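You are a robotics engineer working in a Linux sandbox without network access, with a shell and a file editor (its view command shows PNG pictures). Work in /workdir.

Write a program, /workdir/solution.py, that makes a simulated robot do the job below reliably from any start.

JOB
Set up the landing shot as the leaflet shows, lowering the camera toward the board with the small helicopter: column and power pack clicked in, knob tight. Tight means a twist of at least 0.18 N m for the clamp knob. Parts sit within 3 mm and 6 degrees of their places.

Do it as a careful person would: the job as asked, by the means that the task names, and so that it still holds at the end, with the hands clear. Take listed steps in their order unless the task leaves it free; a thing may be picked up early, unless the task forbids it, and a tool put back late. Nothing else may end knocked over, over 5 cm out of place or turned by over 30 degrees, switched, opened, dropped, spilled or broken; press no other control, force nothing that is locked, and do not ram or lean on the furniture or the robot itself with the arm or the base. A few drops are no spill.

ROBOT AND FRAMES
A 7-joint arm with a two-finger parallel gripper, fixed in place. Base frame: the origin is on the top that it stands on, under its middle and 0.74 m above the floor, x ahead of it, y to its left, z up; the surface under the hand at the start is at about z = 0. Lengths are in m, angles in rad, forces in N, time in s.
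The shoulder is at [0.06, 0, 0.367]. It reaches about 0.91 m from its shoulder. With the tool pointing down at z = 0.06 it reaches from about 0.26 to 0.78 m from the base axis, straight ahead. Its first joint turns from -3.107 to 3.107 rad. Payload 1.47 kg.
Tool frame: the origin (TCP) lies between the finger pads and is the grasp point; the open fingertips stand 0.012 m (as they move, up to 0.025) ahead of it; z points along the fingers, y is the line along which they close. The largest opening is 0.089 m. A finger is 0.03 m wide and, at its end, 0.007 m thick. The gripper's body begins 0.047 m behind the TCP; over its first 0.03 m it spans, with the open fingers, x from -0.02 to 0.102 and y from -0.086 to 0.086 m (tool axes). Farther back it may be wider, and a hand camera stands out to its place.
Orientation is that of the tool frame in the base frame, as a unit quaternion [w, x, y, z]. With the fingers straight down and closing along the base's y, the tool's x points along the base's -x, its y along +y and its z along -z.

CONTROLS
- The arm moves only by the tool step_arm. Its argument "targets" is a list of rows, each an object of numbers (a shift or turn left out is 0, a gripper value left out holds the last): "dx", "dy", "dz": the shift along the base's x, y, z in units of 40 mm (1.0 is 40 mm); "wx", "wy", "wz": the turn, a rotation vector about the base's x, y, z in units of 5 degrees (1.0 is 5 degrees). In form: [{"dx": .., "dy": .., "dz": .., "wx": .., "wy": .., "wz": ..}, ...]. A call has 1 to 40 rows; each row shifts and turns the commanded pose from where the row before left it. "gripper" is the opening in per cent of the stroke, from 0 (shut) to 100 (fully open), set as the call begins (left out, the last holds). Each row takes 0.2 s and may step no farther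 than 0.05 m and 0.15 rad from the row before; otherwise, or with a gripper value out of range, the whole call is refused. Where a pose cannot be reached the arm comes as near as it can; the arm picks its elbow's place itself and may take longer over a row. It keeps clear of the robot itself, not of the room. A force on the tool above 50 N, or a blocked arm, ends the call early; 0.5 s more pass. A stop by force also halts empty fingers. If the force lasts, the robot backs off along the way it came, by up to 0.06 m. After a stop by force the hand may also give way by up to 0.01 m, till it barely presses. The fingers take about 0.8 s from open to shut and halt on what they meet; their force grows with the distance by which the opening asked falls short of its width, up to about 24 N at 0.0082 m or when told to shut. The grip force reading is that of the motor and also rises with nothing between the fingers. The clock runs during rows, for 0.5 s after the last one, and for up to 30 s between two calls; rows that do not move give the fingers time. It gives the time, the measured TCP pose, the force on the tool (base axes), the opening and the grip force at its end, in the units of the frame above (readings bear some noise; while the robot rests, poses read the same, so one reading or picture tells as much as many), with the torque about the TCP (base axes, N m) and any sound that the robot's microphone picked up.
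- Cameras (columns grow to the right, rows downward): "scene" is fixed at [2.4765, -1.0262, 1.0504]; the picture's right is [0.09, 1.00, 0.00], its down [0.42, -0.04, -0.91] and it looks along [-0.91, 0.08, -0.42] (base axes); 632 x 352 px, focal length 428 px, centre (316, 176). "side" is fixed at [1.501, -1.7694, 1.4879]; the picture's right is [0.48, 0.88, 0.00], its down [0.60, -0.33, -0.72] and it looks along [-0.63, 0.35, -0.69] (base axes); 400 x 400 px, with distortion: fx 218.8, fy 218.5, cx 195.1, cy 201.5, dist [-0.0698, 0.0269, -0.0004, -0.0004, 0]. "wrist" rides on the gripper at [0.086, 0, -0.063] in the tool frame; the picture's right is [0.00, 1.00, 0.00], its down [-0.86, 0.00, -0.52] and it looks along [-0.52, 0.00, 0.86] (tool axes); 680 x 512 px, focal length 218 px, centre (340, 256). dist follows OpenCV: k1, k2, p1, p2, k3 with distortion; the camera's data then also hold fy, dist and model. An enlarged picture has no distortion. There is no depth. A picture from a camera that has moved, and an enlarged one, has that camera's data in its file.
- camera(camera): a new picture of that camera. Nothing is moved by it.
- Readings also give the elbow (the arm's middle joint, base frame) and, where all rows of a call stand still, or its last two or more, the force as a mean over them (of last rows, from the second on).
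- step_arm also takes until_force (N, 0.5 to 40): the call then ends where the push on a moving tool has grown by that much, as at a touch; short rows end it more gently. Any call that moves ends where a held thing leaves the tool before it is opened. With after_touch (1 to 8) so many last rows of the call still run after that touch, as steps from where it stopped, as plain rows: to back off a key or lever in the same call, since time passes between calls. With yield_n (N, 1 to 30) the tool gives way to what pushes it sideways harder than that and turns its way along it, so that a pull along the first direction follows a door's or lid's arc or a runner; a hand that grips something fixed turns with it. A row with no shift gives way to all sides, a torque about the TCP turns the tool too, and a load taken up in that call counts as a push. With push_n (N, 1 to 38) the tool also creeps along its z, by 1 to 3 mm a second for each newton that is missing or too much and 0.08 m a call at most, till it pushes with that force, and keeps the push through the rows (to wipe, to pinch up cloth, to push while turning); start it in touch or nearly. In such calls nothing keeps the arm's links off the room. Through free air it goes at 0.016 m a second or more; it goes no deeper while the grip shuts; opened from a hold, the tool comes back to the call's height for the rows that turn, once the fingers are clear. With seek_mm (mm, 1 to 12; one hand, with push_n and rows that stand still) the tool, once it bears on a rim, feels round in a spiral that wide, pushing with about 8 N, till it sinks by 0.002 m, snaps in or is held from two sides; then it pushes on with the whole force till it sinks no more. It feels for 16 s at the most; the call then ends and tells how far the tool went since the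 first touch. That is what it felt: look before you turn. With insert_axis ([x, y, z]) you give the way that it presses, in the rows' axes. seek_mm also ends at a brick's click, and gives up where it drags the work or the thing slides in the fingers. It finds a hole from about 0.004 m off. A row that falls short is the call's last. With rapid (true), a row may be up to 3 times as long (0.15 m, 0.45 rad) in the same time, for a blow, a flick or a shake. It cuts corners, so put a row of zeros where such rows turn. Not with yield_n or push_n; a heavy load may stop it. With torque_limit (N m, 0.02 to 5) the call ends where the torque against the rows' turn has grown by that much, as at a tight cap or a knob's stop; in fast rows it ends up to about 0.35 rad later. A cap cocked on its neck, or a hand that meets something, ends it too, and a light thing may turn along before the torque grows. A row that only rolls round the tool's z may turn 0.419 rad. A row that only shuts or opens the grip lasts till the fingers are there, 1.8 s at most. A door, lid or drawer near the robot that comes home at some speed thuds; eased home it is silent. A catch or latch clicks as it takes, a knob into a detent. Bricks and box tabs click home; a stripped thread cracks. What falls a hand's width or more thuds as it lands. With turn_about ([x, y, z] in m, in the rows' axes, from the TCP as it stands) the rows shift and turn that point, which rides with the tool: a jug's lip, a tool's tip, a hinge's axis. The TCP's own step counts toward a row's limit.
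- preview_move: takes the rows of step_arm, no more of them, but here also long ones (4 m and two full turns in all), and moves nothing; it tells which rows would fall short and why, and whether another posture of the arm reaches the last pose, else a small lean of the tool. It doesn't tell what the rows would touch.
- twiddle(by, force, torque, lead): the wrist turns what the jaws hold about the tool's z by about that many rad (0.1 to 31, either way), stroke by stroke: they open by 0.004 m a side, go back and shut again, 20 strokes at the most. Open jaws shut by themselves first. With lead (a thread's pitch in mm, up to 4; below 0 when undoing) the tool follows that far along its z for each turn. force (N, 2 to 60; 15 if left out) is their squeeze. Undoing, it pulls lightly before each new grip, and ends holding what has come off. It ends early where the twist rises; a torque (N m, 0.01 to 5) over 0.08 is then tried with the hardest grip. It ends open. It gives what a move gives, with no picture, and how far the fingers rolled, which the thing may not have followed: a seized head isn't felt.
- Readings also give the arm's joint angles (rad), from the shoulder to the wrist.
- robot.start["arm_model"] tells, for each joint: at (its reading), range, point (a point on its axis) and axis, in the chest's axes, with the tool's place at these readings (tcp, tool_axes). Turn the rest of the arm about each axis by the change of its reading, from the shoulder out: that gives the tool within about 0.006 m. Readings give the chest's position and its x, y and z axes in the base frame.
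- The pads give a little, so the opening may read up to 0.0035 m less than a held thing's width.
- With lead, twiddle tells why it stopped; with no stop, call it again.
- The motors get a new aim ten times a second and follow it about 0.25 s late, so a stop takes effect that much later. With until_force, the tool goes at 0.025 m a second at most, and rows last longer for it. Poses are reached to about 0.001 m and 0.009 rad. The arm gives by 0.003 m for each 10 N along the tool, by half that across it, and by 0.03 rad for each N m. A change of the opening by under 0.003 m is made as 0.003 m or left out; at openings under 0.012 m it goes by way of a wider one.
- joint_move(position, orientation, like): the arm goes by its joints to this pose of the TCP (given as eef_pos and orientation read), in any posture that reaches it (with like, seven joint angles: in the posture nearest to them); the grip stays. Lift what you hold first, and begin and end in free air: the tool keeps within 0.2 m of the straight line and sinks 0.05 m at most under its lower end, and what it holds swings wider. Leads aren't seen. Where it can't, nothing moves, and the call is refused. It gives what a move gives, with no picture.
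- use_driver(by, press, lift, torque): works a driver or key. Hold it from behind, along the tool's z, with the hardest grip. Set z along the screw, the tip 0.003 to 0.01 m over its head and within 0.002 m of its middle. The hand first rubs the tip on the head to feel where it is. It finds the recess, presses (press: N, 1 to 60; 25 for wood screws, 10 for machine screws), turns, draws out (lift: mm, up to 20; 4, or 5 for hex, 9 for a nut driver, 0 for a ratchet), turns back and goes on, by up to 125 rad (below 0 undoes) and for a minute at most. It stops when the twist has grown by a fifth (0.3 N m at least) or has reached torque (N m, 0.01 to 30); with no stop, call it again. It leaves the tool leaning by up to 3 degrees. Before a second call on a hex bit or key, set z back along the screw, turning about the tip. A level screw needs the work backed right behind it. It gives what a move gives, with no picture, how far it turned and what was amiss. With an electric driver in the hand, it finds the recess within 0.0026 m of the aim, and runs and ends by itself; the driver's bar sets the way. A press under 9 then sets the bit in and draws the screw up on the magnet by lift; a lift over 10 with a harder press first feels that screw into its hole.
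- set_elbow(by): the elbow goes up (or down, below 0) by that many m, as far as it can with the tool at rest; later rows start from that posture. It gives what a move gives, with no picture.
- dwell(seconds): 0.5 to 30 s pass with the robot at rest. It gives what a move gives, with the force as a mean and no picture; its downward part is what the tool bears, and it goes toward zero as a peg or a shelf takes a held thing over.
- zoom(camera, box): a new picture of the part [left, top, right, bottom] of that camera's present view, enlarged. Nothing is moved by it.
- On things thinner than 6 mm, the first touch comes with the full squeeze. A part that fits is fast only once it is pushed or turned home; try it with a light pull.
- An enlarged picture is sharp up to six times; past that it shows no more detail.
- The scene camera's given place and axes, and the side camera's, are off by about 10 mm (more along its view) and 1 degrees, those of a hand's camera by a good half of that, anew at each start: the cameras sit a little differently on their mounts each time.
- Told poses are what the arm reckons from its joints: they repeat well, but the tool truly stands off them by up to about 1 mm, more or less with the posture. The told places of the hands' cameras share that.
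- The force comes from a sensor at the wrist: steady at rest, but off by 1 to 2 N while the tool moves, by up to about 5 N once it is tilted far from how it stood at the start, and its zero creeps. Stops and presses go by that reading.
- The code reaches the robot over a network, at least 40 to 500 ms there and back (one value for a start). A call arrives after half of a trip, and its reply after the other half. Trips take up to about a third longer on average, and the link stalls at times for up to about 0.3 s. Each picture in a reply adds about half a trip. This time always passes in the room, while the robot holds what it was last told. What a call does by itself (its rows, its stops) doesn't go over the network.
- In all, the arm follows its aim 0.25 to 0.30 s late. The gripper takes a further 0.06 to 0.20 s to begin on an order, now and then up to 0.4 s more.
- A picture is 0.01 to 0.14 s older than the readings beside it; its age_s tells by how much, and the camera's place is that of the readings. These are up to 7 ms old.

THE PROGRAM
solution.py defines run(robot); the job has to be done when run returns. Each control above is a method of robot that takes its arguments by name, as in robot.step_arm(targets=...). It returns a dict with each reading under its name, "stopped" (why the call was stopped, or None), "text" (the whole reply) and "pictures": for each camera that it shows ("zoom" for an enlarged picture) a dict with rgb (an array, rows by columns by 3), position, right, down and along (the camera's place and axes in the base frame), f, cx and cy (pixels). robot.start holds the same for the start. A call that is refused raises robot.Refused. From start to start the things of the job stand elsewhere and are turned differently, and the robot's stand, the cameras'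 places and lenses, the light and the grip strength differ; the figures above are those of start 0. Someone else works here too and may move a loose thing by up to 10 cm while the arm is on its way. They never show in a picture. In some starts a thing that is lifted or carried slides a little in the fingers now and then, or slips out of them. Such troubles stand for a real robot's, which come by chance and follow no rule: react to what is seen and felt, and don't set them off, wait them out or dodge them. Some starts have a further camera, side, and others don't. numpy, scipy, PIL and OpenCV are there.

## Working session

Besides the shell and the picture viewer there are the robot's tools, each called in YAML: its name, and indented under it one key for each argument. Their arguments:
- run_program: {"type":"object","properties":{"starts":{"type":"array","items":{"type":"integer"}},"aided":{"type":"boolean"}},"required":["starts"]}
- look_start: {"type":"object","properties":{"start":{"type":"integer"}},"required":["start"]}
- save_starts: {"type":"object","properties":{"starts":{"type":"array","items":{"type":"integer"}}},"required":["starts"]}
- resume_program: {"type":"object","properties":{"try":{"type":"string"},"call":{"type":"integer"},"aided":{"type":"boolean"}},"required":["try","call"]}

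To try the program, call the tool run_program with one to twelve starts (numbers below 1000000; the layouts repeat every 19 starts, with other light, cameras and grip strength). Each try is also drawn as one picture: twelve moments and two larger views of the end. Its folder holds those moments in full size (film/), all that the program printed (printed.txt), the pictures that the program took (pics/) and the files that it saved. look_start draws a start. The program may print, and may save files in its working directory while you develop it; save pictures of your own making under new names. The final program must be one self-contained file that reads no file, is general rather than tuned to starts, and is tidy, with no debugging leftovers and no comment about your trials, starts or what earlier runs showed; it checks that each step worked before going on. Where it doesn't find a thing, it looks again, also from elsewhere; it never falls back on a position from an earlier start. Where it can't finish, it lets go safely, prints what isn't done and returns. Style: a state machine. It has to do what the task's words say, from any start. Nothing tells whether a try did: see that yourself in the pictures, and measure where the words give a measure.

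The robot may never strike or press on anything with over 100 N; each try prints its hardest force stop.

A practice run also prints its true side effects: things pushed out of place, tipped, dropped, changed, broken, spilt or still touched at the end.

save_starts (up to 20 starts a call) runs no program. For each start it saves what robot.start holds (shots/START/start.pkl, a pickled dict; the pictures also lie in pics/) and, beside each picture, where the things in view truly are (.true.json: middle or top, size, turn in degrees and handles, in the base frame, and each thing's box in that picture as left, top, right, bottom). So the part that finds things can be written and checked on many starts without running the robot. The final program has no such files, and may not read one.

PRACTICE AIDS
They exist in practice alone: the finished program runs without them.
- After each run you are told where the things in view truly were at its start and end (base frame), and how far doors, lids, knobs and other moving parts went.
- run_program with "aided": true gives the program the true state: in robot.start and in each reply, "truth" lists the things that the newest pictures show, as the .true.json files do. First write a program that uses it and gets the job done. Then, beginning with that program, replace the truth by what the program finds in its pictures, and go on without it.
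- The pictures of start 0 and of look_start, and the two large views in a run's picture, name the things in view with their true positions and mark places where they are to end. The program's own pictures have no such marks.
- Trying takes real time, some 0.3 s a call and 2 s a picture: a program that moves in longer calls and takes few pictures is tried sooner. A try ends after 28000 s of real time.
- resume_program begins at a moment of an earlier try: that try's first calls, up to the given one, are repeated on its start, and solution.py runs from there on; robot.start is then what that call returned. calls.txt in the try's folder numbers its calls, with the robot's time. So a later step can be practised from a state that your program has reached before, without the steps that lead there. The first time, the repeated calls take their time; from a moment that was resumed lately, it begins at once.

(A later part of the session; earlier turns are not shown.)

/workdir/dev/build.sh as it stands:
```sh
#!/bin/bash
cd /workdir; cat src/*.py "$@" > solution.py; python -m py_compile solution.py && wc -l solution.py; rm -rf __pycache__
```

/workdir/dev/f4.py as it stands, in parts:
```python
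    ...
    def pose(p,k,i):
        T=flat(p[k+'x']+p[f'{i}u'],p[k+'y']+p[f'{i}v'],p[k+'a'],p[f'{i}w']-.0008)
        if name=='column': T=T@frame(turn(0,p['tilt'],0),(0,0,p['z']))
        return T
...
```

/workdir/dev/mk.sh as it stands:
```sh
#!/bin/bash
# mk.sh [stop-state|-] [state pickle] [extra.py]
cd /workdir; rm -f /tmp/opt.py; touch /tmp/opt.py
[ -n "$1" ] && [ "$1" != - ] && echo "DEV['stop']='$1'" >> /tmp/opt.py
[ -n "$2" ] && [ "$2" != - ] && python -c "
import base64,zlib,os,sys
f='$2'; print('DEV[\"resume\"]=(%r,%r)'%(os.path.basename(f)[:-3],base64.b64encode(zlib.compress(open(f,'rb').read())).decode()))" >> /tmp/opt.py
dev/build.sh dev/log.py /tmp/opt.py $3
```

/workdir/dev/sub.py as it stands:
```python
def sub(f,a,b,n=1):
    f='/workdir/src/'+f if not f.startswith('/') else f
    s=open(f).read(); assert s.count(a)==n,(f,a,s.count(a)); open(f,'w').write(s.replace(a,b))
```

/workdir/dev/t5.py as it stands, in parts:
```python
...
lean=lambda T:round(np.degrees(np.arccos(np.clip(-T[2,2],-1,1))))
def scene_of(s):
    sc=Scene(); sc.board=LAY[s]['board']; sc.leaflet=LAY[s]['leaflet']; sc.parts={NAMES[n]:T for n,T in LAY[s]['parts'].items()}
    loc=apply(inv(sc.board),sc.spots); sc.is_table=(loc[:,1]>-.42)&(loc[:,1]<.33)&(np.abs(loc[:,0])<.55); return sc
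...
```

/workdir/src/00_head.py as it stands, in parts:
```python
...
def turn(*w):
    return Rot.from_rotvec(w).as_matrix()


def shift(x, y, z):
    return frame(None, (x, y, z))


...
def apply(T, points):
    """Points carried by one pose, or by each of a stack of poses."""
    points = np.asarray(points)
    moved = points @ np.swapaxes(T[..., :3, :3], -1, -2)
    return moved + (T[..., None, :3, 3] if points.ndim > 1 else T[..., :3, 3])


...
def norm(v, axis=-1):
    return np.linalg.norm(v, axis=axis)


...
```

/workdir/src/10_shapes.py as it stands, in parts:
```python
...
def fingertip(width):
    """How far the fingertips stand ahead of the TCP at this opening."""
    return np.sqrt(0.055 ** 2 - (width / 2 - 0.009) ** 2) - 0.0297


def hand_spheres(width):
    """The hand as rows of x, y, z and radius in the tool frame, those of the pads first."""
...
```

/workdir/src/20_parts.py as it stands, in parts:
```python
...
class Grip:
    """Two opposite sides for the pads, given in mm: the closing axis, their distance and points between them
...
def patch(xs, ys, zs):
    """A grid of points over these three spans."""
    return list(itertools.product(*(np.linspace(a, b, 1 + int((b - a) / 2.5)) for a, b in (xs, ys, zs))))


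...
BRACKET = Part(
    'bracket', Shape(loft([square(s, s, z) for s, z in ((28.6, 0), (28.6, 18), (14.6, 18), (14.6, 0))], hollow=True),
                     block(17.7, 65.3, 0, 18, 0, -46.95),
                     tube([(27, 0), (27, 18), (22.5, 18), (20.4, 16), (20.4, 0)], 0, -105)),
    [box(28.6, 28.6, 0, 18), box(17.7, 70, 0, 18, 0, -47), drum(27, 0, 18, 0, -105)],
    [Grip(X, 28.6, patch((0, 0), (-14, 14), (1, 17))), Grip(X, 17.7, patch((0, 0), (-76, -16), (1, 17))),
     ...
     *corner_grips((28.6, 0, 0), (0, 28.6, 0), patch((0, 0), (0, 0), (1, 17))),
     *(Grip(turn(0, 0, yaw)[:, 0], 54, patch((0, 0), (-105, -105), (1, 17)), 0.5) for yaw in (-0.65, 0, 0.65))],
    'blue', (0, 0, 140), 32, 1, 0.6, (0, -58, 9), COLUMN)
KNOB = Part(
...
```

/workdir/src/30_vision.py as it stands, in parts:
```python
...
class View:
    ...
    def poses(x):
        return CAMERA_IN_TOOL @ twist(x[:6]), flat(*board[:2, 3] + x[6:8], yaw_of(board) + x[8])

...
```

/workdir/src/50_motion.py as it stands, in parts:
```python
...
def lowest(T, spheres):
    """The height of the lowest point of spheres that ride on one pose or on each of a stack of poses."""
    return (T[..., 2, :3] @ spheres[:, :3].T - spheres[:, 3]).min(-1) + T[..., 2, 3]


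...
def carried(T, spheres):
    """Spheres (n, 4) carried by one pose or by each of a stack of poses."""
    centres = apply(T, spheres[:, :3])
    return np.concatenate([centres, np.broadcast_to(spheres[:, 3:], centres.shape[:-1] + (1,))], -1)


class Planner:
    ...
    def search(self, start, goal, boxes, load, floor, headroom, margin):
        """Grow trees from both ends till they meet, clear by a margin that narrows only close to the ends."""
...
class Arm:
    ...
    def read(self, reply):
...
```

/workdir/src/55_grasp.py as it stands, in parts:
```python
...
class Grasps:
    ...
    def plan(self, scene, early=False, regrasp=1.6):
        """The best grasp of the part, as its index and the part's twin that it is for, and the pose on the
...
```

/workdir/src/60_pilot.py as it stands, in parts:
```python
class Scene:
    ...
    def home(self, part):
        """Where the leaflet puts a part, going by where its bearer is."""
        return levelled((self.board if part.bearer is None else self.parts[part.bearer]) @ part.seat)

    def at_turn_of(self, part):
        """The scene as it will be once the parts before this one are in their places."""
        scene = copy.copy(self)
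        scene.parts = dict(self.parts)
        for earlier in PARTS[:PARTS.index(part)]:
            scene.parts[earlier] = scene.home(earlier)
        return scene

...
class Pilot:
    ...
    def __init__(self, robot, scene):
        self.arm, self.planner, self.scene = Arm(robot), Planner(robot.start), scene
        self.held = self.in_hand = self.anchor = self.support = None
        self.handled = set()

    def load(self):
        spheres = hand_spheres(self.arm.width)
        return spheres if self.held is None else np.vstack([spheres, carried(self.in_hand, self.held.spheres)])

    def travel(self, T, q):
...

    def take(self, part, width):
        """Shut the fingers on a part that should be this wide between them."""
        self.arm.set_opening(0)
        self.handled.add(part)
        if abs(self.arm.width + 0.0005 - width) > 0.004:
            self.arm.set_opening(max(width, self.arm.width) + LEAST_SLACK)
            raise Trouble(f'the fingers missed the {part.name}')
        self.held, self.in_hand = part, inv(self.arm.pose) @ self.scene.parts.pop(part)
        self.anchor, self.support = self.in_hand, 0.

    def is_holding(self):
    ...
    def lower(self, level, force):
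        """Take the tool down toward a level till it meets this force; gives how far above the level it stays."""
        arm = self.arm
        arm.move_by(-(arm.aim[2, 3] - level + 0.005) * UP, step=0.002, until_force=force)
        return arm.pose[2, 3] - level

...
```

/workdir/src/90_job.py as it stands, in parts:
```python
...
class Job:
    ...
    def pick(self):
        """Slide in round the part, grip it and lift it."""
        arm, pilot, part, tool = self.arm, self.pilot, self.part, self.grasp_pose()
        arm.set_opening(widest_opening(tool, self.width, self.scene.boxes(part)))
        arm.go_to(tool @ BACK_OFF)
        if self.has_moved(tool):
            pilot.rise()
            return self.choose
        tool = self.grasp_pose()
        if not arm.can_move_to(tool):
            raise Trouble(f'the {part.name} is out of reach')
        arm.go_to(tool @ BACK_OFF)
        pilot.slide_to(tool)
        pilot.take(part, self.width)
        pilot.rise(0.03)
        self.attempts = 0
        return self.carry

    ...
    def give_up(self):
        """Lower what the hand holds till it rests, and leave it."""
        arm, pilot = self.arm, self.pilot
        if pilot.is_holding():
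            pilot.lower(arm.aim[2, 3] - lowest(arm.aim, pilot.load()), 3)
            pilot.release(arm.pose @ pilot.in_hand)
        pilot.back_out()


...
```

View /workdir/runs/036_start120/film.png

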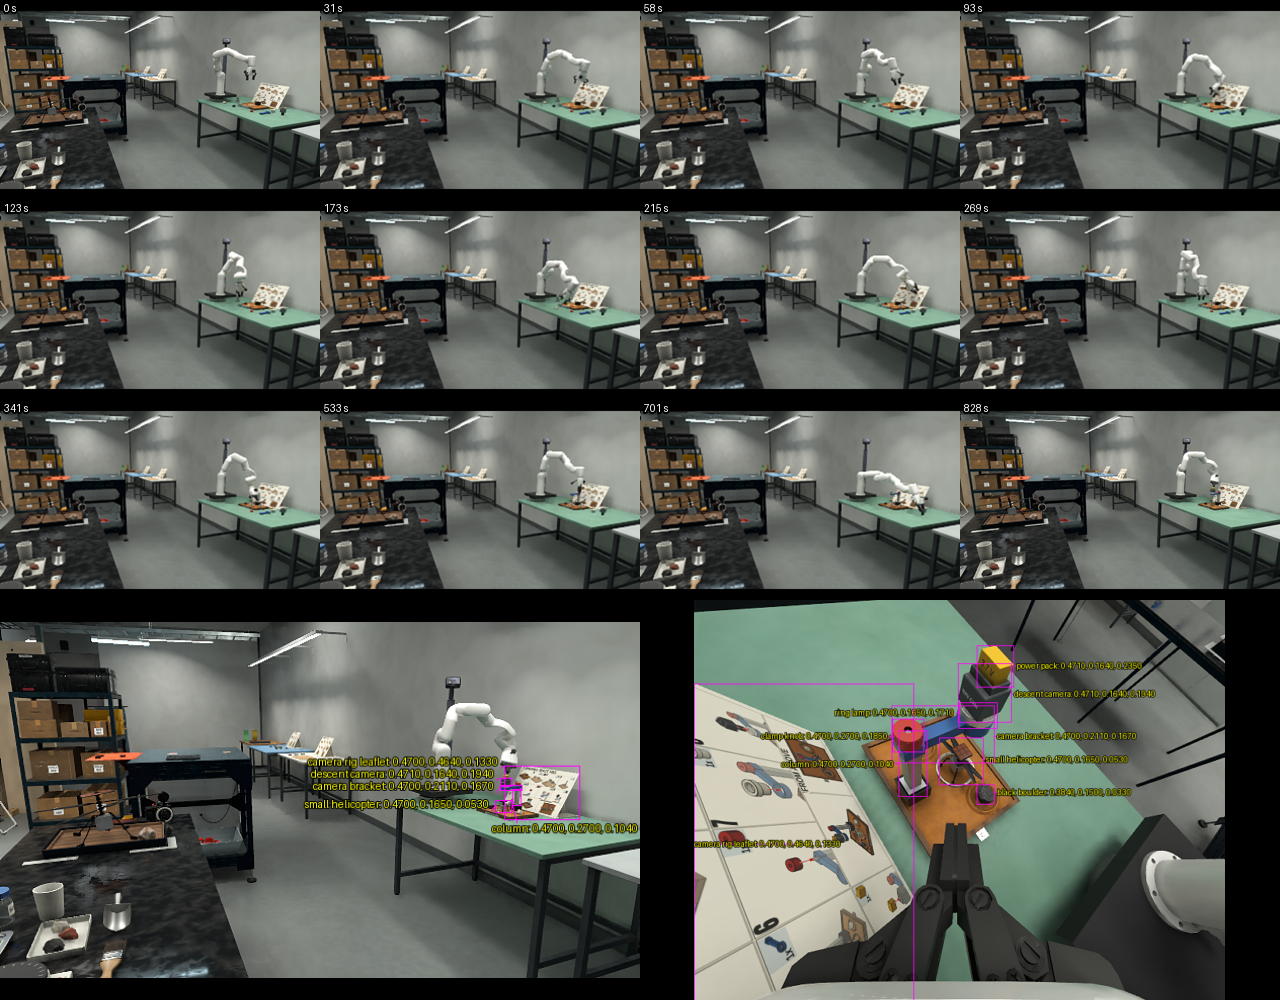

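```bash
cd /workdir; cat > dev/t15.py <<'E'
import glob,re,sys,collections,numpy as np
G=collections.defaultdict(list)
for d in sorted(sum((glob.glob('runs/'+r+'*') for r in sys.argv[1:]),[])):
    try: L=open(d+'/trace.txt').read().split('\n')
    except: continue
    cur=None; st=''
    for l in L:
        if l.startswith('== '):
            st=l.split()[1]
            if st.startswith(('choose','survey','release','tighten')): cur=None
        m=re.search(r"\{'gripper': 0.0\}.* w ([\d.]+)",l)
        if m and st.startswith('pick_') and float(m[1])>5:
            cur=dict(d=d[5:].replace('_start','/'),rot=0,mov=0,out=False); G[st[5:],round(float(m[1])/2)*2 if 'boulder' not in st else 0].append(cur)
        if cur:
            m=re.search(r"held v\S+ sup .* change \[(.*?)\] \[(.*?)\]",l)
            if m: cur['mov']=max(cur['mov'],np.linalg.norm(np.array(m[1].split(),float))); cur['rot']=max(cur['rot'],np.linalg.norm(np.array(m[2].split(),float)))
            if 'TROUBLE' in l and 'left the tool' in l: cur['out']=st.split('_')[0]
for k in sorted(G):
    g=G[k]; print(k,len(g),'out',[c['d']+c['out'][0] for c in g if c['out']],'swung',['%s:%d'%(c['d'],c['rot']) for c in g if c['rot']>8])
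E
python dev/t15.py 026 028 029 030 031 032 035 036
```

```text
('black-boulder', 0) 62 out [] swung ['026/2:8']
('bracket', 18) 9 out [] swung []
('bracket', 28) 44 out ['035/115p', '036/119c'] swung ['026/3:12']
('bracket', 54) 5 out [] swung ['026/5:22', '035/116:34', '035/119:23', '036/119:36']
('camera', 44) 53 out ['029/10p', '030/15p', '032/105p', '035/110p', '036/124p'] swung []
('column', 22) 65 out ['028/4p', '028/4p', '032/102p', '032/104c', '036/109p'] swung []
('column', 36) 6 out [] swung []
('helicopter', 30) 58 out ['029/10p', '029/11p', '030/15p', '036/121c'] swung ['026/3:10', '026/6:15', '029/10:12', '029/13:9', '032/101:14', '036/120:14']
('knob', 30) 6 out [] swung []
('knob', 32) 48 out [] swung []
('lamp', 50) 14 out [] swung []
('lamp', 52) 35 out [] swung []
('power-pack', 20) 2 out [] swung []
('power-pack', 26) 8 out ['030/16c'] swung []
('power-pack', 30) 56 out ['036/109p', '036/115p'] swung []
('white-boulder', 0) 105 out ['028/10c', '030/14c', '030/17c', '032/109c', '035/114p'] swung ['026/3:16', '026/8:14', '028/10:15', '029/10:15', '029/13:10', '035/114:10', '035/114:10', '035/117:16', '035/119:14', '035/119:9', '036/119:13']
```

```bash
cd /workdir; cat > /tmp/e.py <<'E'
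exec(open('/workdir/dev/sub.py').read())
sub('20_parts.py','''     *(Grip(turn(0, 0, yaw)[:, 0], 54, patch((0, 0), (-105, -105), (1, 17)), 0.5) for yaw in (-0.65, 0, 0.65))],
    'blue', (0, 0, 140), 32, 1, 0.6,''','''     *(Grip(turn(0, 0, yaw)[:, 0], 54, patch((0, 0), (-105, -105), (1, 17)), 0.5, firm=np.inf, cost=1)
       for yaw in (-0.65, 0, 0.65))],
    'blue', (0, 0, 140), 32, 1, 0.6,''')
E
python /tmp/e.py; cat > /tmp/h.py <<'E'
exec(open('/workdir/dev/t5.py').read())
for s in range(19):
    sc=scene_of(s).at_turn_of(BRACKET); p=BRACKET; out=''; T=sc.parts[p]
    for k in range(3):
        here=sc.parts[p]; i,tw,stage=GR[p].plan(sc); G=GR[p].poses[i]
        out+=' %d>%d w%d y%d'%(lean(here@G),lean((sc.home(p) if stage is None else stage)@G),1000*GR[p].widths[i],1000*apply(G,(0,0,.01))[1])
        if stage is None: break
        sc.parts[p]=stage; out+='*'
    GR[p].used.clear(); print(s,'head r %.2f ring r %.2f'%(norm(T[:2,3]),norm(apply(T,(0,-.105,0))[:2])),out)
E
python /tmp/h.py
```

```text
0 head r 0.77 ring r 0.87  15>15 w28 y-1
1 head r 0.42 ring r 0.37  0>0 w28 y0
2 head r 0.89 ring r 0.84  30>30 w54 y-105* 0>0 w28 y0
3 head r 0.69 ring r 0.67  0>0 w28 y0
4 head r 0.74 ring r 0.84  0>0 w28 y0
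5 head r 0.84 ring r 0.87  45>45 w54 y-105* 0>0 w28 y0
6 head r 0.77 ring r 0.77  0>0 w28 y0
7 head r 0.84 ring r 0.76  30>30 w28 y-3
8 head r 0.82 ring r 0.91  15>15 w28 y4
9 head r 0.49 ring r 0.59  0>0 w28 y0
10 head r 0.73 ring r 0.70  0>0 w28 y0
11 head r 0.35 ring r 0.24  0>0 w28 y0
12 head r 0.37 ring r 0.30  0>0 w28 y0
13 head r 0.78 ring r 0.83  15>15 w28 y-1
14 head r 0.51 ring r 0.61  0>0 w17 y-46
15 head r 0.78 ring r 0.85  15>15 w28 y-1
16 head r 0.38 ring r 0.47  0>0 w28 y0
17 head r 0.87 ring r 0.76  30>30 w17 y-36
18 head r 0.73 ring r 0.83  0>0 w28 y0
```

```bash
cd /workdir; cat > /tmp/e.py <<'E'
exec(open('/workdir/dev/sub.py').read())
sub('60_pilot.py','''        self.held = self.in_hand = self.anchor = self.support = None
''','''        self.held = self.in_hand = self.anchor = self.support = self.sag = None
''')
sub('60_pilot.py','''        spheres = hand_spheres(self.arm.width)
        return spheres if self.held is None else np.vstack([spheres, carried(self.in_hand, self.held.spheres)])
''','''        """Spheres round the hand and what it holds, also where that may sag to."""
        down, sags = -self.arm.pose[2, :3], () if self.held is None else {0, self.sag}
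        held = [carried(shift(*sag * down) @ self.in_hand, self.held.spheres) for sag in sags]
        return np.vstack([hand_spheres(self.arm.width), *held])
''')
sub('60_pilot.py','''    def take(self, part, width):
''','''    def take(self, part, width, makeshift):
''')
sub('60_pilot.py','''        self.anchor, self.support = self.in_hand, 0.
''','''        lever = self.arm.pose[:2, :3] @ (apply(self.in_hand, part.balance) - (0, 0, fingertip(width) - 0.008))
        self.anchor, self.support, self.sag = self.in_hand, 0., 1.5 * norm(lever) * makeshift
''')
sub('90_job.py',"pilot.take(part, self.width)","pilot.take(part, self.width, np.isinf(self.grasps[part].aside[self.grasp]))")
sub('90_job.py',"            pilot.lower(arm.aim[2, 3] - lowest(arm.aim, pilot.load()), 3)\n","            pilot.lower(arm.aim[2, 3] - lowest(arm.aim @ pilot.in_hand, self.part.spheres), 3)\n")
E
python /tmp/e.py; grep -n "load()" src/*.py | cut -c1-150; dev/mk.sh; for k in 2 5; do python -c "print([s for s in range(129,200) if s%19==$k])"; done
```

```text
src/60_pilot.py:101:        legs = self.planner.route(self.arm.q, q, self.scene.boxes(), self.load(), self.scene.floor, self.is_holding())
src/60_pilot.py:132:            load = self.load()
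src/60_pilot.py:143:        top = over(self.arm.aim, self.load(), least)
src/60_pilot.py:171:            if clearance(carried(self.arm.pose, self.load()), self.scene.boxes()) > 0.01:
src/60_pilot.py:176:        hand = carried(self.arm.pose, self.load())
src/90_job.py:156:        self.pilot.travel(over(tool @ BACK_OFF, self.pilot.load(), 0, height), q[0])
src/90_job.py:194:                    pilot.travel(over(self.goal @ hold.poses[0], pilot.load(), rise), q[cost.argmin()])
2094 solution.py
[135, 154, 173, 192]
[138, 157, 176, 195]
```

run_program:
  starts: [129,130,131,132,133,134,135,136,137,138,154,157]
  aided: true

```text
start 129: the program ran to its end; ended at 687 s after 363 calls; force stops 0; side effects: none; picture: runs/037_start129/film.png
truly, at the start (base frame, m): black boulder middle [0.315, 0.054, 0.015], turned 56.0 degrees; white boulder middle [0.106, 0.259, 0.015], turned 84.0 degrees; small helicopter middle [0.248, 0.178, 0.035], turned 132.0 degrees; camera bracket middle [0.742, 0.355, 0.009], turned 67.0 degrees; ring lamp middle [0.65, 0.074, 0.017], turned 88.0 degrees; descent camera middle [0.616, 0.191, 0.038], turned -113.0 degrees; column middle [0.231, 0.389, 0.015], turned -134.0 degrees; clamp knob middle [0.449, 0.135, 0.009], turned 109.0 degrees; power pack middle [0.778, 0.251, 0.01], turned -119.0 degrees; camera rig leaflet middle [0.407, 0.568, 0.133], turned 0.0 degrees
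truly, at the end (base frame, m): black boulder middle [0.334, 0.25, 0.033], turned 0.0 degrees; white boulder middle [0.508, 0.305, 0.033], turned 1.0 degrees; small helicopter middle [0.419, 0.265, 0.053], turned 0.0 degrees; camera bracket middle [0.42, 0.311, 0.167], turned 0.0 degrees; ring lamp middle [0.421, 0.266, 0.171], turned 121.0 degrees; descent camera middle [0.421, 0.266, 0.194], turned -173.0 degrees; column middle [0.42, 0.37, 0.104], turned 180.0 degrees; clamp knob middle [0.42, 0.37, 0.185], turned 141.0 degrees; power pack middle [0.421, 0.266, 0.235], turned -174.0 degrees; camera rig leaflet middle [0.407, 0.568, 0.133], turned 0.0 degrees
The landing shot is set up.
end t 685.2 calls 359 cpu 76 troubles 0

start 130: the program ran to its end; ended at 770 s after 401 calls; force stops 0; side effects: none; picture: runs/037_start130/film.png
truly, at the start (base frame, m): black boulder middle [0.602, 0.305, 0.015], turned -141.0 degrees; white boulder middle [0.601, 0.472, 0.015], turned -70.0 degrees; small helicopter middle [0.756, 0.347, 0.035], turned -97.0 degrees; camera bracket middle [0.38, -0.193, 0.009], turned 93.0 degrees; ring lamp middle [0.214, -0.205, 0.017], turned -113.0 degrees; descent camera middle [0.393, 0.38, 0.038], turned -38.0 degrees; column middle [0.656, 0.247, 0.086], turned -151.0 degrees; clamp knob middle [0.247, 0.199, 0.009], turned 49.0 degrees; camera rig leaflet middle [0.639, -0.014, 0.133], turned -137.0 degrees
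truly, at the end (base frame, m): black boulder middle [0.472, 0.26, 0.033], turned -135.0 degrees; white boulder middle [0.388, 0.096, 0.033], turned -137.0 degrees; small helicopter middle [0.421, 0.187, 0.053], turned 45.0 degrees; camera bracket middle [0.454, 0.155, 0.167], turned -135.0 degrees; ring lamp middle [0.422, 0.188, 0.171], turned -39.0 degrees; descent camera middle [0.422, 0.188, 0.194], turned -135.0 degrees; column middle [0.495, 0.113, 0.104], turned 135.0 degrees; clamp knob middle [0.495, 0.113, 0.185], turned -138.0 degrees; power pack middle [0.422, 0.188, 0.236], turned 44.0 degrees; camera rig leaflet middle [0.639, -0.014, 0.133], turned -137.0 degrees
pick: the arm was stopped: stopped in row 4: the held thing left the tool; the commanded pose is now the measured one
seat: the column does not go down
The landing shot is set up.
end t 768.6 calls 399 cpu 110 troubles 2

start 131: the program ran to its end; ended at 786 s after 348 calls; force stops 0; side effects: none; picture: runs/037_start131/film.png
truly, at the start (base frame, m): black boulder middle [0.313, 0.035, 0.015], turned 18.0 degrees; white boulder middle [0.179, 0.098, 0.015], turned 96.0 degrees; small helicopter middle [0.227, 0.214, 0.035], turned 9.0 degrees; camera bracket middle [0.777, 0.224, 0.009], turned -83.0 degrees; ring lamp middle [0.608, -0.018, 0.017], turned 24.0 degrees; descent camera middle [0.802, -0.028, 0.038], turned 21.0 degrees; column middle [0.291, 0.312, 0.015], turned 16.0 degrees; clamp knob middle [0.638, 0.065, 0.009], turned 179.0 degrees; power pack middle [0.691, 0.144, 0.01], turned 106.0 degrees; camera rig leaflet middle [0.48, 0.471, 0.133], turned 0.0 degrees
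truly, at the end (base frame, m): black boulder middle [0.383, 0.149, 0.033], turned 0.0 degrees; white boulder middle [0.557, 0.206, 0.033], turned 3.0 degrees; small helicopter middle [0.47, 0.165, 0.053], turned 0.0 degrees; camera bracket middle [0.47, 0.211, 0.167], turned 0.0 degrees; ring lamp middle [0.469, 0.164, 0.171], turned 56.0 degrees; descent camera middle [0.469, 0.164, 0.194], turned 2.0 degrees; column middle [0.47, 0.27, 0.104], turned 180.0 degrees; clamp knob middle [0.47, 0.27, 0.185], turned -160.0 degrees; power pack middle [0.469, 0.164, 0.235], turned -179.0 degrees; camera rig leaflet middle [0.48, 0.471, 0.133], turned 0.0 degrees
The landing shot is set up.
end t 780.0 calls 345 cpu 73 troubles 0

start 132: the program ran to its end; ended at 853 s after 452 calls; force stops 0; side effects: none; picture: runs/037_start132/film.png
truly, at the start (base frame, m): black boulder middle [0.275, -0.013, 0.015], turned 52.0 degrees; white boulder middle [0.154, 0.009, 0.015], turned 74.0 degrees; small helicopter middle [0.199, 0.198, 0.035], turned -166.0 degrees; camera bracket middle [0.723, 0.305, 0.009], turned 94.0 degrees; ring lamp middle [0.483, -0.043, 0.017], turned -15.0 degrees; descent camera middle [0.817, 0.052, 0.038], turned 170.0 degrees; column middle [0.147, 0.343, 0.015], turned -88.0 degrees; clamp knob middle [0.438, 0.059, 0.009], turned -94.0 degrees; power pack middle [0.361, 0.331, 0.01], turned 169.0 degrees
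truly, at the end (base frame, m): black boulder middle [0.334, 0.15, 0.033], turned 0.0 degrees; white boulder middle [0.508, 0.204, 0.033], turned 0.0 degrees; small helicopter middle [0.421, 0.165, 0.053], turned 180.0 degrees; camera bracket middle [0.42, 0.211, 0.167], turned 0.0 degrees; ring lamp middle [0.42, 0.165, 0.171], turned 18.0 degrees; descent camera middle [0.421, 0.164, 0.194], turned 180.0 degrees; column middle [0.42, 0.27, 0.104], turned 180.0 degrees; clamp knob middle [0.42, 0.27, 0.185], turned 9.0 degrees; power pack middle [0.421, 0.164, 0.235], turned 180.0 degrees
The landing shot is set up.
end t 850.9 calls 448 cpu 111 troubles 0

start 133: the program ran to its end; ended at 652 s after 346 calls; force stops 0; side effects: none; picture: runs/037_start133/film.png
truly, at the start (base frame, m): black boulder middle [0.264, 0.121, 0.015], turned 32.0 degrees; white boulder middle [0.185, 0.054, 0.015], turned 82.0 degrees; small helicopter middle [0.52, 0.024, 0.035], turned 128.0 degrees; camera bracket middle [0.811, 0.166, 0.009], turned 110.0 degrees; ring lamp middle [0.717, -0.036, 0.017], turned -70.0 degrees; descent camera middle [0.818, -0.063, 0.038], turned 114.0 degrees; column middle [0.238, 0.257, 0.015], turned -33.0 degrees; clamp knob middle [0.628, 0.052, 0.009], turned -167.0 degrees; power pack middle [0.698, 0.245, 0.01], turned -92.0 degrees
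truly, at the end (base frame, m): black boulder middle [0.432, 0.149, 0.033], turned 0.0 degrees; white boulder middle [0.607, 0.205, 0.033], turned 0.0 degrees; small helicopter middle [0.521, 0.165, 0.053], turned 0.0 degrees; camera bracket middle [0.52, 0.211, 0.167], turned 0.0 degrees; ring lamp middle [0.521, 0.165, 0.171], turned -44.0 degrees; descent camera middle [0.521, 0.165, 0.194], turned -178.0 degrees; column middle [0.52, 0.27, 0.104], turned 180.0 degrees; clamp knob middle [0.52, 0.27, 0.185], turned -150.0 degrees; power pack middle [0.521, 0.165, 0.236], turned -179.0 degrees; camera rig leaflet middle [0.572, 0.437, 0.133], turned -1.0 degrees
The landing shot is set up.
end t 649.3 calls 342 cpu 71 troubles 0

start 134: the program ran to its end; ended at 627 s after 336 calls; force stops 1, the hardest at 50 N; side effects: none; picture: runs/037_start134/film.png
truly, at the start (base frame, m): black boulder middle [0.238, 0.651, 0.015], turned -82.0 degrees; white boulder middle [0.068, 0.678, 0.015], turned -50.0 degrees; small helicopter middle [0.314, 0.625, 0.035], turned 100.0 degrees; camera bracket middle [0.365, 0.145, 0.009], turned -6.0 degrees; ring lamp middle [0.271, 0.205, 0.017], turned -102.0 degrees; descent camera middle [0.089, 0.302, 0.038], turned -51.0 degrees; column middle [0.098, 0.536, 0.015], turned 54.0 degrees; clamp knob middle [0.235, 0.031, 0.009], turned -118.0 degrees; power pack middle [0.477, 0.21, 0.01], turned -63.0 degrees; camera rig leaflet middle [0.542, 0.511, 0.133], turned -97.0 degrees
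truly, at the end (base frame, m): black boulder middle [0.25, 0.517, 0.033], turned -90.0 degrees; white boulder middle [0.304, 0.342, 0.033], turned -90.0 degrees; small helicopter middle [0.265, 0.43, 0.053], turned 90.0 degrees; camera bracket middle [0.311, 0.43, 0.167], turned -90.0 degrees; ring lamp middle [0.265, 0.431, 0.171], turned -70.0 degrees; descent camera middle [0.264, 0.431, 0.194], turned -89.0 degrees; column middle [0.37, 0.43, 0.104], turned -90.0 degrees; clamp knob middle [0.37, 0.43, 0.185], turned 72.0 degrees; power pack middle [0.264, 0.431, 0.235], turned 90.0 degrees; camera rig leaflet middle [0.542, 0.511, 0.133], turned -97.0 degrees
The landing shot is set up.
end t 625.8 calls 335 cpu 70 troubles 0

start 135: the program ran to its end; ended at 880 s after 408 calls; force stops 0; side effects: none; picture: runs/037_start135/film.png
truly, at the start (base frame, m): black boulder middle [0.321, -0.074, 0.015], turned -19.0 degrees; white boulder middle [0.195, -0.058, 0.015], turned 33.0 degrees; small helicopter middle [0.398, -0.023, 0.035], turned 130.0 degrees; camera bracket middle [0.822, -0.262, 0.009], turned -43.0 degrees; ring lamp middle [0.536, -0.452, 0.017], turned 4.0 degrees; descent camera middle [0.365, -0.284, 0.038], turned -63.0 degrees; column middle [0.264, -0.235, 0.015], turned 73.0 degrees; clamp knob middle [0.665, -0.303, 0.009], turned -109.0 degrees; power pack middle [0.617, -0.156, 0.01], turned -45.0 degrees
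truly, at the end (base frame, m): black boulder middle [0.377, -0.165, 0.033], turned -45.0 degrees; white boulder middle [0.539, -0.25, 0.033], turned -45.0 degrees; small helicopter middle [0.45, -0.216, 0.053], turned 135.0 degrees; camera bracket middle [0.482, -0.183, 0.167], turned -45.0 degrees; ring lamp middle [0.449, -0.216, 0.171], turned 24.0 degrees; descent camera middle [0.449, -0.216, 0.194], turned -45.0 degrees; column middle [0.523, -0.141, 0.104], turned 135.0 degrees; clamp knob middle [0.523, -0.141, 0.185], turned 1.0 degrees; power pack middle [0.449, -0.216, 0.235], turned 135.0 degrees; camera rig leaflet middle [0.665, -0.012, 0.133], turned -46.0 degrees
The landing shot is set up.
end t 876.4 calls 402 cpu 109 troubles 0

start 136: the program ran to its end; ended at 739 s after 390 calls; force stops 0; side effects: none; picture: runs/037_start136/film.png
truly, at the start (base frame, m): black boulder middle [0.26, 0.067, 0.015], turned -11.0 degrees; white boulder middle [0.226, -0.011, 0.015], turned 47.0 degrees; small helicopter middle [0.249, 0.185, 0.035], turned 97.0 degrees; camera bracket middle [0.676, -0.005, 0.009], turned -169.0 degrees; ring lamp middle [0.696, 0.159, 0.017], turned 142.0 degrees; descent camera middle [0.595, 0.036, 0.038], turned 84.0 degrees; column middle [0.111, 0.277, 0.015], turned -157.0 degrees; clamp knob middle [0.374, -0.013, 0.009], turned -158.0 degrees; power pack middle [0.341, 0.048, 0.01], turned 12.0 degrees
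truly, at the end (base frame, m): black boulder middle [0.333, 0.149, 0.033], turned -1.0 degrees; white boulder middle [0.509, 0.205, 0.033], turned -2.0 degrees; small helicopter middle [0.421, 0.165, 0.053], turned 0.0 degrees; camera bracket middle [0.42, 0.211, 0.167], turned 0.0 degrees; ring lamp middle [0.421, 0.166, 0.171], turned 150.0 degrees; descent camera middle [0.421, 0.166, 0.194], turned 2.0 degrees; column middle [0.42, 0.27, 0.104], turned 0.0 degrees; clamp knob middle [0.42, 0.27, 0.185], turned -140.0 degrees; power pack middle [0.421, 0.166, 0.236], turned -178.0 degrees; camera rig leaflet middle [0.507, 0.443, 0.133], turned 1.0 degrees
The landing shot is set up.
end t 736.4 calls 383 cpu 76 troubles 0

start 137: the program ran to its end; ended at 785 s after 405 calls; force stops 0; side effects: none; picture: runs/037_start137/film.png
truly, at the start (base frame, m): black boulder middle [0.25, 0.105, 0.015], turned 46.0 degrees; white boulder middle [0.171, 0.1, 0.015], turned 83.0 degrees; small helicopter middle [0.287, 0.378, 0.035], turned -77.0 degrees; camera bracket middle [0.723, 0.335, 0.009], turned 92.0 degrees; ring lamp middle [0.722, 0.232, 0.017], turned 58.0 degrees; descent camera middle [0.659, 0.07, 0.038], turned -177.0 degrees; column middle [0.198, 0.28, 0.015], turned 10.0 degrees; clamp knob middle [0.65, 0.138, 0.009], turned -96.0 degrees; power pack middle [0.731, 0.412, 0.01], turned -174.0 degrees; camera rig leaflet middle [0.47, 0.564, 0.133], turned 0.0 degrees
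truly, at the end (base frame, m): black boulder middle [0.383, 0.25, 0.033], turned 1.0 degrees; white boulder middle [0.558, 0.305, 0.033], turned 2.0 degrees; small helicopter middle [0.47, 0.265, 0.053], turned -180.0 degrees; camera bracket middle [0.47, 0.311, 0.167], turned 0.0 degrees; ring lamp middle [0.47, 0.265, 0.171], turned 75.0 degrees; descent camera middle [0.471, 0.266, 0.194], turned -178.0 degrees; column middle [0.47, 0.37, 0.104], turned 180.0 degrees; clamp knob middle [0.47, 0.37, 0.185], turned -83.0 degrees; power pack middle [0.471, 0.265, 0.236], turned -179.0 degrees
pick: the fingers missed the helicopter
The landing shot is set up.
end t 782.2 calls 397 cpu 109 troubles 1

start 138: the program ran to its end; ended at 858 s after 410 calls; force stops 0; side effects: none; picture: runs/037_start138/film.png
truly, at the start (base frame, m): black boulder middle [0.199, -0.258, 0.015], turned 13.0 degrees; white boulder middle [0.157, -0.139, 0.015], turned -7.0 degrees; small helicopter middle [0.289, -0.09, 0.035], turned -47.0 degrees; camera bracket middle [0.808, -0.287, 0.009], turned -3.0 degrees; ring lamp middle [0.763, -0.43, 0.017], turned -48.0 degrees; descent camera middle [0.551, -0.448, 0.038], turned 154.0 degrees; column middle [0.373, 0.128, 0.015], turned -164.0 degrees; clamp knob middle [0.543, -0.36, 0.009], turned -23.0 degrees; power pack middle [0.35, -0.381, 0.01], turned -82.0 degrees
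truly, at the end (base frame, m): black boulder middle [0.377, -0.166, 0.033], turned -45.0 degrees; white boulder middle [0.54, -0.249, 0.033], turned -45.0 degrees; small helicopter middle [0.449, -0.216, 0.053], turned -45.0 degrees; camera bracket middle [0.482, -0.183, 0.167], turned -45.0 degrees; ring lamp middle [0.449, -0.216, 0.171], turned -173.0 degrees; descent camera middle [0.449, -0.217, 0.194], turned 137.0 degrees; column middle [0.523, -0.141, 0.104], turned 135.0 degrees; clamp knob middle [0.523, -0.141, 0.185], turned -26.0 degrees; power pack middle [0.449, -0.217, 0.235], turned 137.0 degrees; camera rig leaflet middle [0.66, -0.004, 0.133], turned -45.0 degrees
The landing shot is set up.
end t 855.4 calls 407 cpu 131 troubles 0

start 154: the program ran to its end; ended at 823 s after 415 calls; force stops 0; side effects: none; picture: runs/037_start154/film.png
truly, at the start (base frame, m): black boulder middle [0.321, -0.074, 0.015], turned -19.0 degrees; white boulder middle [0.195, -0.058, 0.015], turned 33.0 degrees; small helicopter middle [0.398, -0.023, 0.035], turned 130.0 degrees; camera bracket middle [0.822, -0.262, 0.009], turned -43.0 degrees; ring lamp middle [0.536, -0.452, 0.017], turned 4.0 degrees; descent camera middle [0.365, -0.284, 0.038], turned -63.0 degrees; column middle [0.264, -0.235, 0.015], turned 73.0 degrees; clamp knob middle [0.665, -0.303, 0.009], turned -109.0 degrees; power pack middle [0.617, -0.156, 0.01], turned -45.0 degrees; camera rig leaflet middle [0.665, -0.012, 0.133], turned -46.0 degrees
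truly, at the end (base frame, m): black boulder middle [0.376, -0.165, 0.033], turned -45.0 degrees; white boulder middle [0.539, -0.249, 0.033], turned -44.0 degrees; small helicopter middle [0.449, -0.216, 0.053], turned 135.0 degrees; camera bracket middle [0.482, -0.183, 0.167], turned -45.0 degrees; ring lamp middle [0.45, -0.215, 0.171], turned 19.0 degrees; descent camera middle [0.45, -0.215, 0.194], turned -43.0 degrees; column middle [0.523, -0.141, 0.104], turned 135.0 degrees; clamp knob middle [0.523, -0.141, 0.185], turned -108.0 degrees; power pack middle [0.45, -0.216, 0.236], turned 136.0 degrees; camera rig leaflet middle [0.665, -0.012, 0.133], turned -46.0 degrees
The landing shot is set up.
end t 820.0 calls 414 cpu 114 troubles 0

start 157: the program ran to its end; ended at 964 s after 396 calls; force stops 0; side effects: none; picture: runs/037_start157/film.png
truly, at the start (base frame, m): small helicopter middle [0.289, -0.09, 0.035], turned -47.0 degrees; camera bracket middle [0.808, -0.287, 0.009], turned -3.0 degrees; ring lamp middle [0.763, -0.43, 0.017], turned -48.0 degrees; descent camera middle [0.551, -0.448, 0.038], turned 154.0 degrees; column middle [0.373, 0.128, 0.015], turned -164.0 degrees; clamp knob middle [0.543, -0.36, 0.009], turned -23.0 degrees; power pack middle [0.35, -0.381, 0.01], turned -82.0 degrees; camera rig leaflet middle [0.66, -0.004, 0.133], turned -45.0 degrees
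truly, at the end (base frame, m): black boulder middle [0.376, -0.165, 0.033], turned -45.0 degrees; white boulder middle [0.539, -0.25, 0.033], turned -45.0 degrees; small helicopter middle [0.449, -0.216, 0.053], turned -45.0 degrees; camera bracket middle [0.481, -0.183, 0.167], turned -45.0 degrees; ring lamp middle [0.449, -0.216, 0.171], turned -173.0 degrees; descent camera middle [0.449, -0.216, 0.194], turned 137.0 degrees; column middle [0.523, -0.141, 0.104], turned 135.0 degrees; clamp knob middle [0.523, -0.141, 0.185], turned -10.0 degrees; power pack middle [0.449, -0.216, 0.236], turned 136.0 degrees
The landing shot is set up.
end t 956.4 calls 391 cpu 114 troubles 0
```

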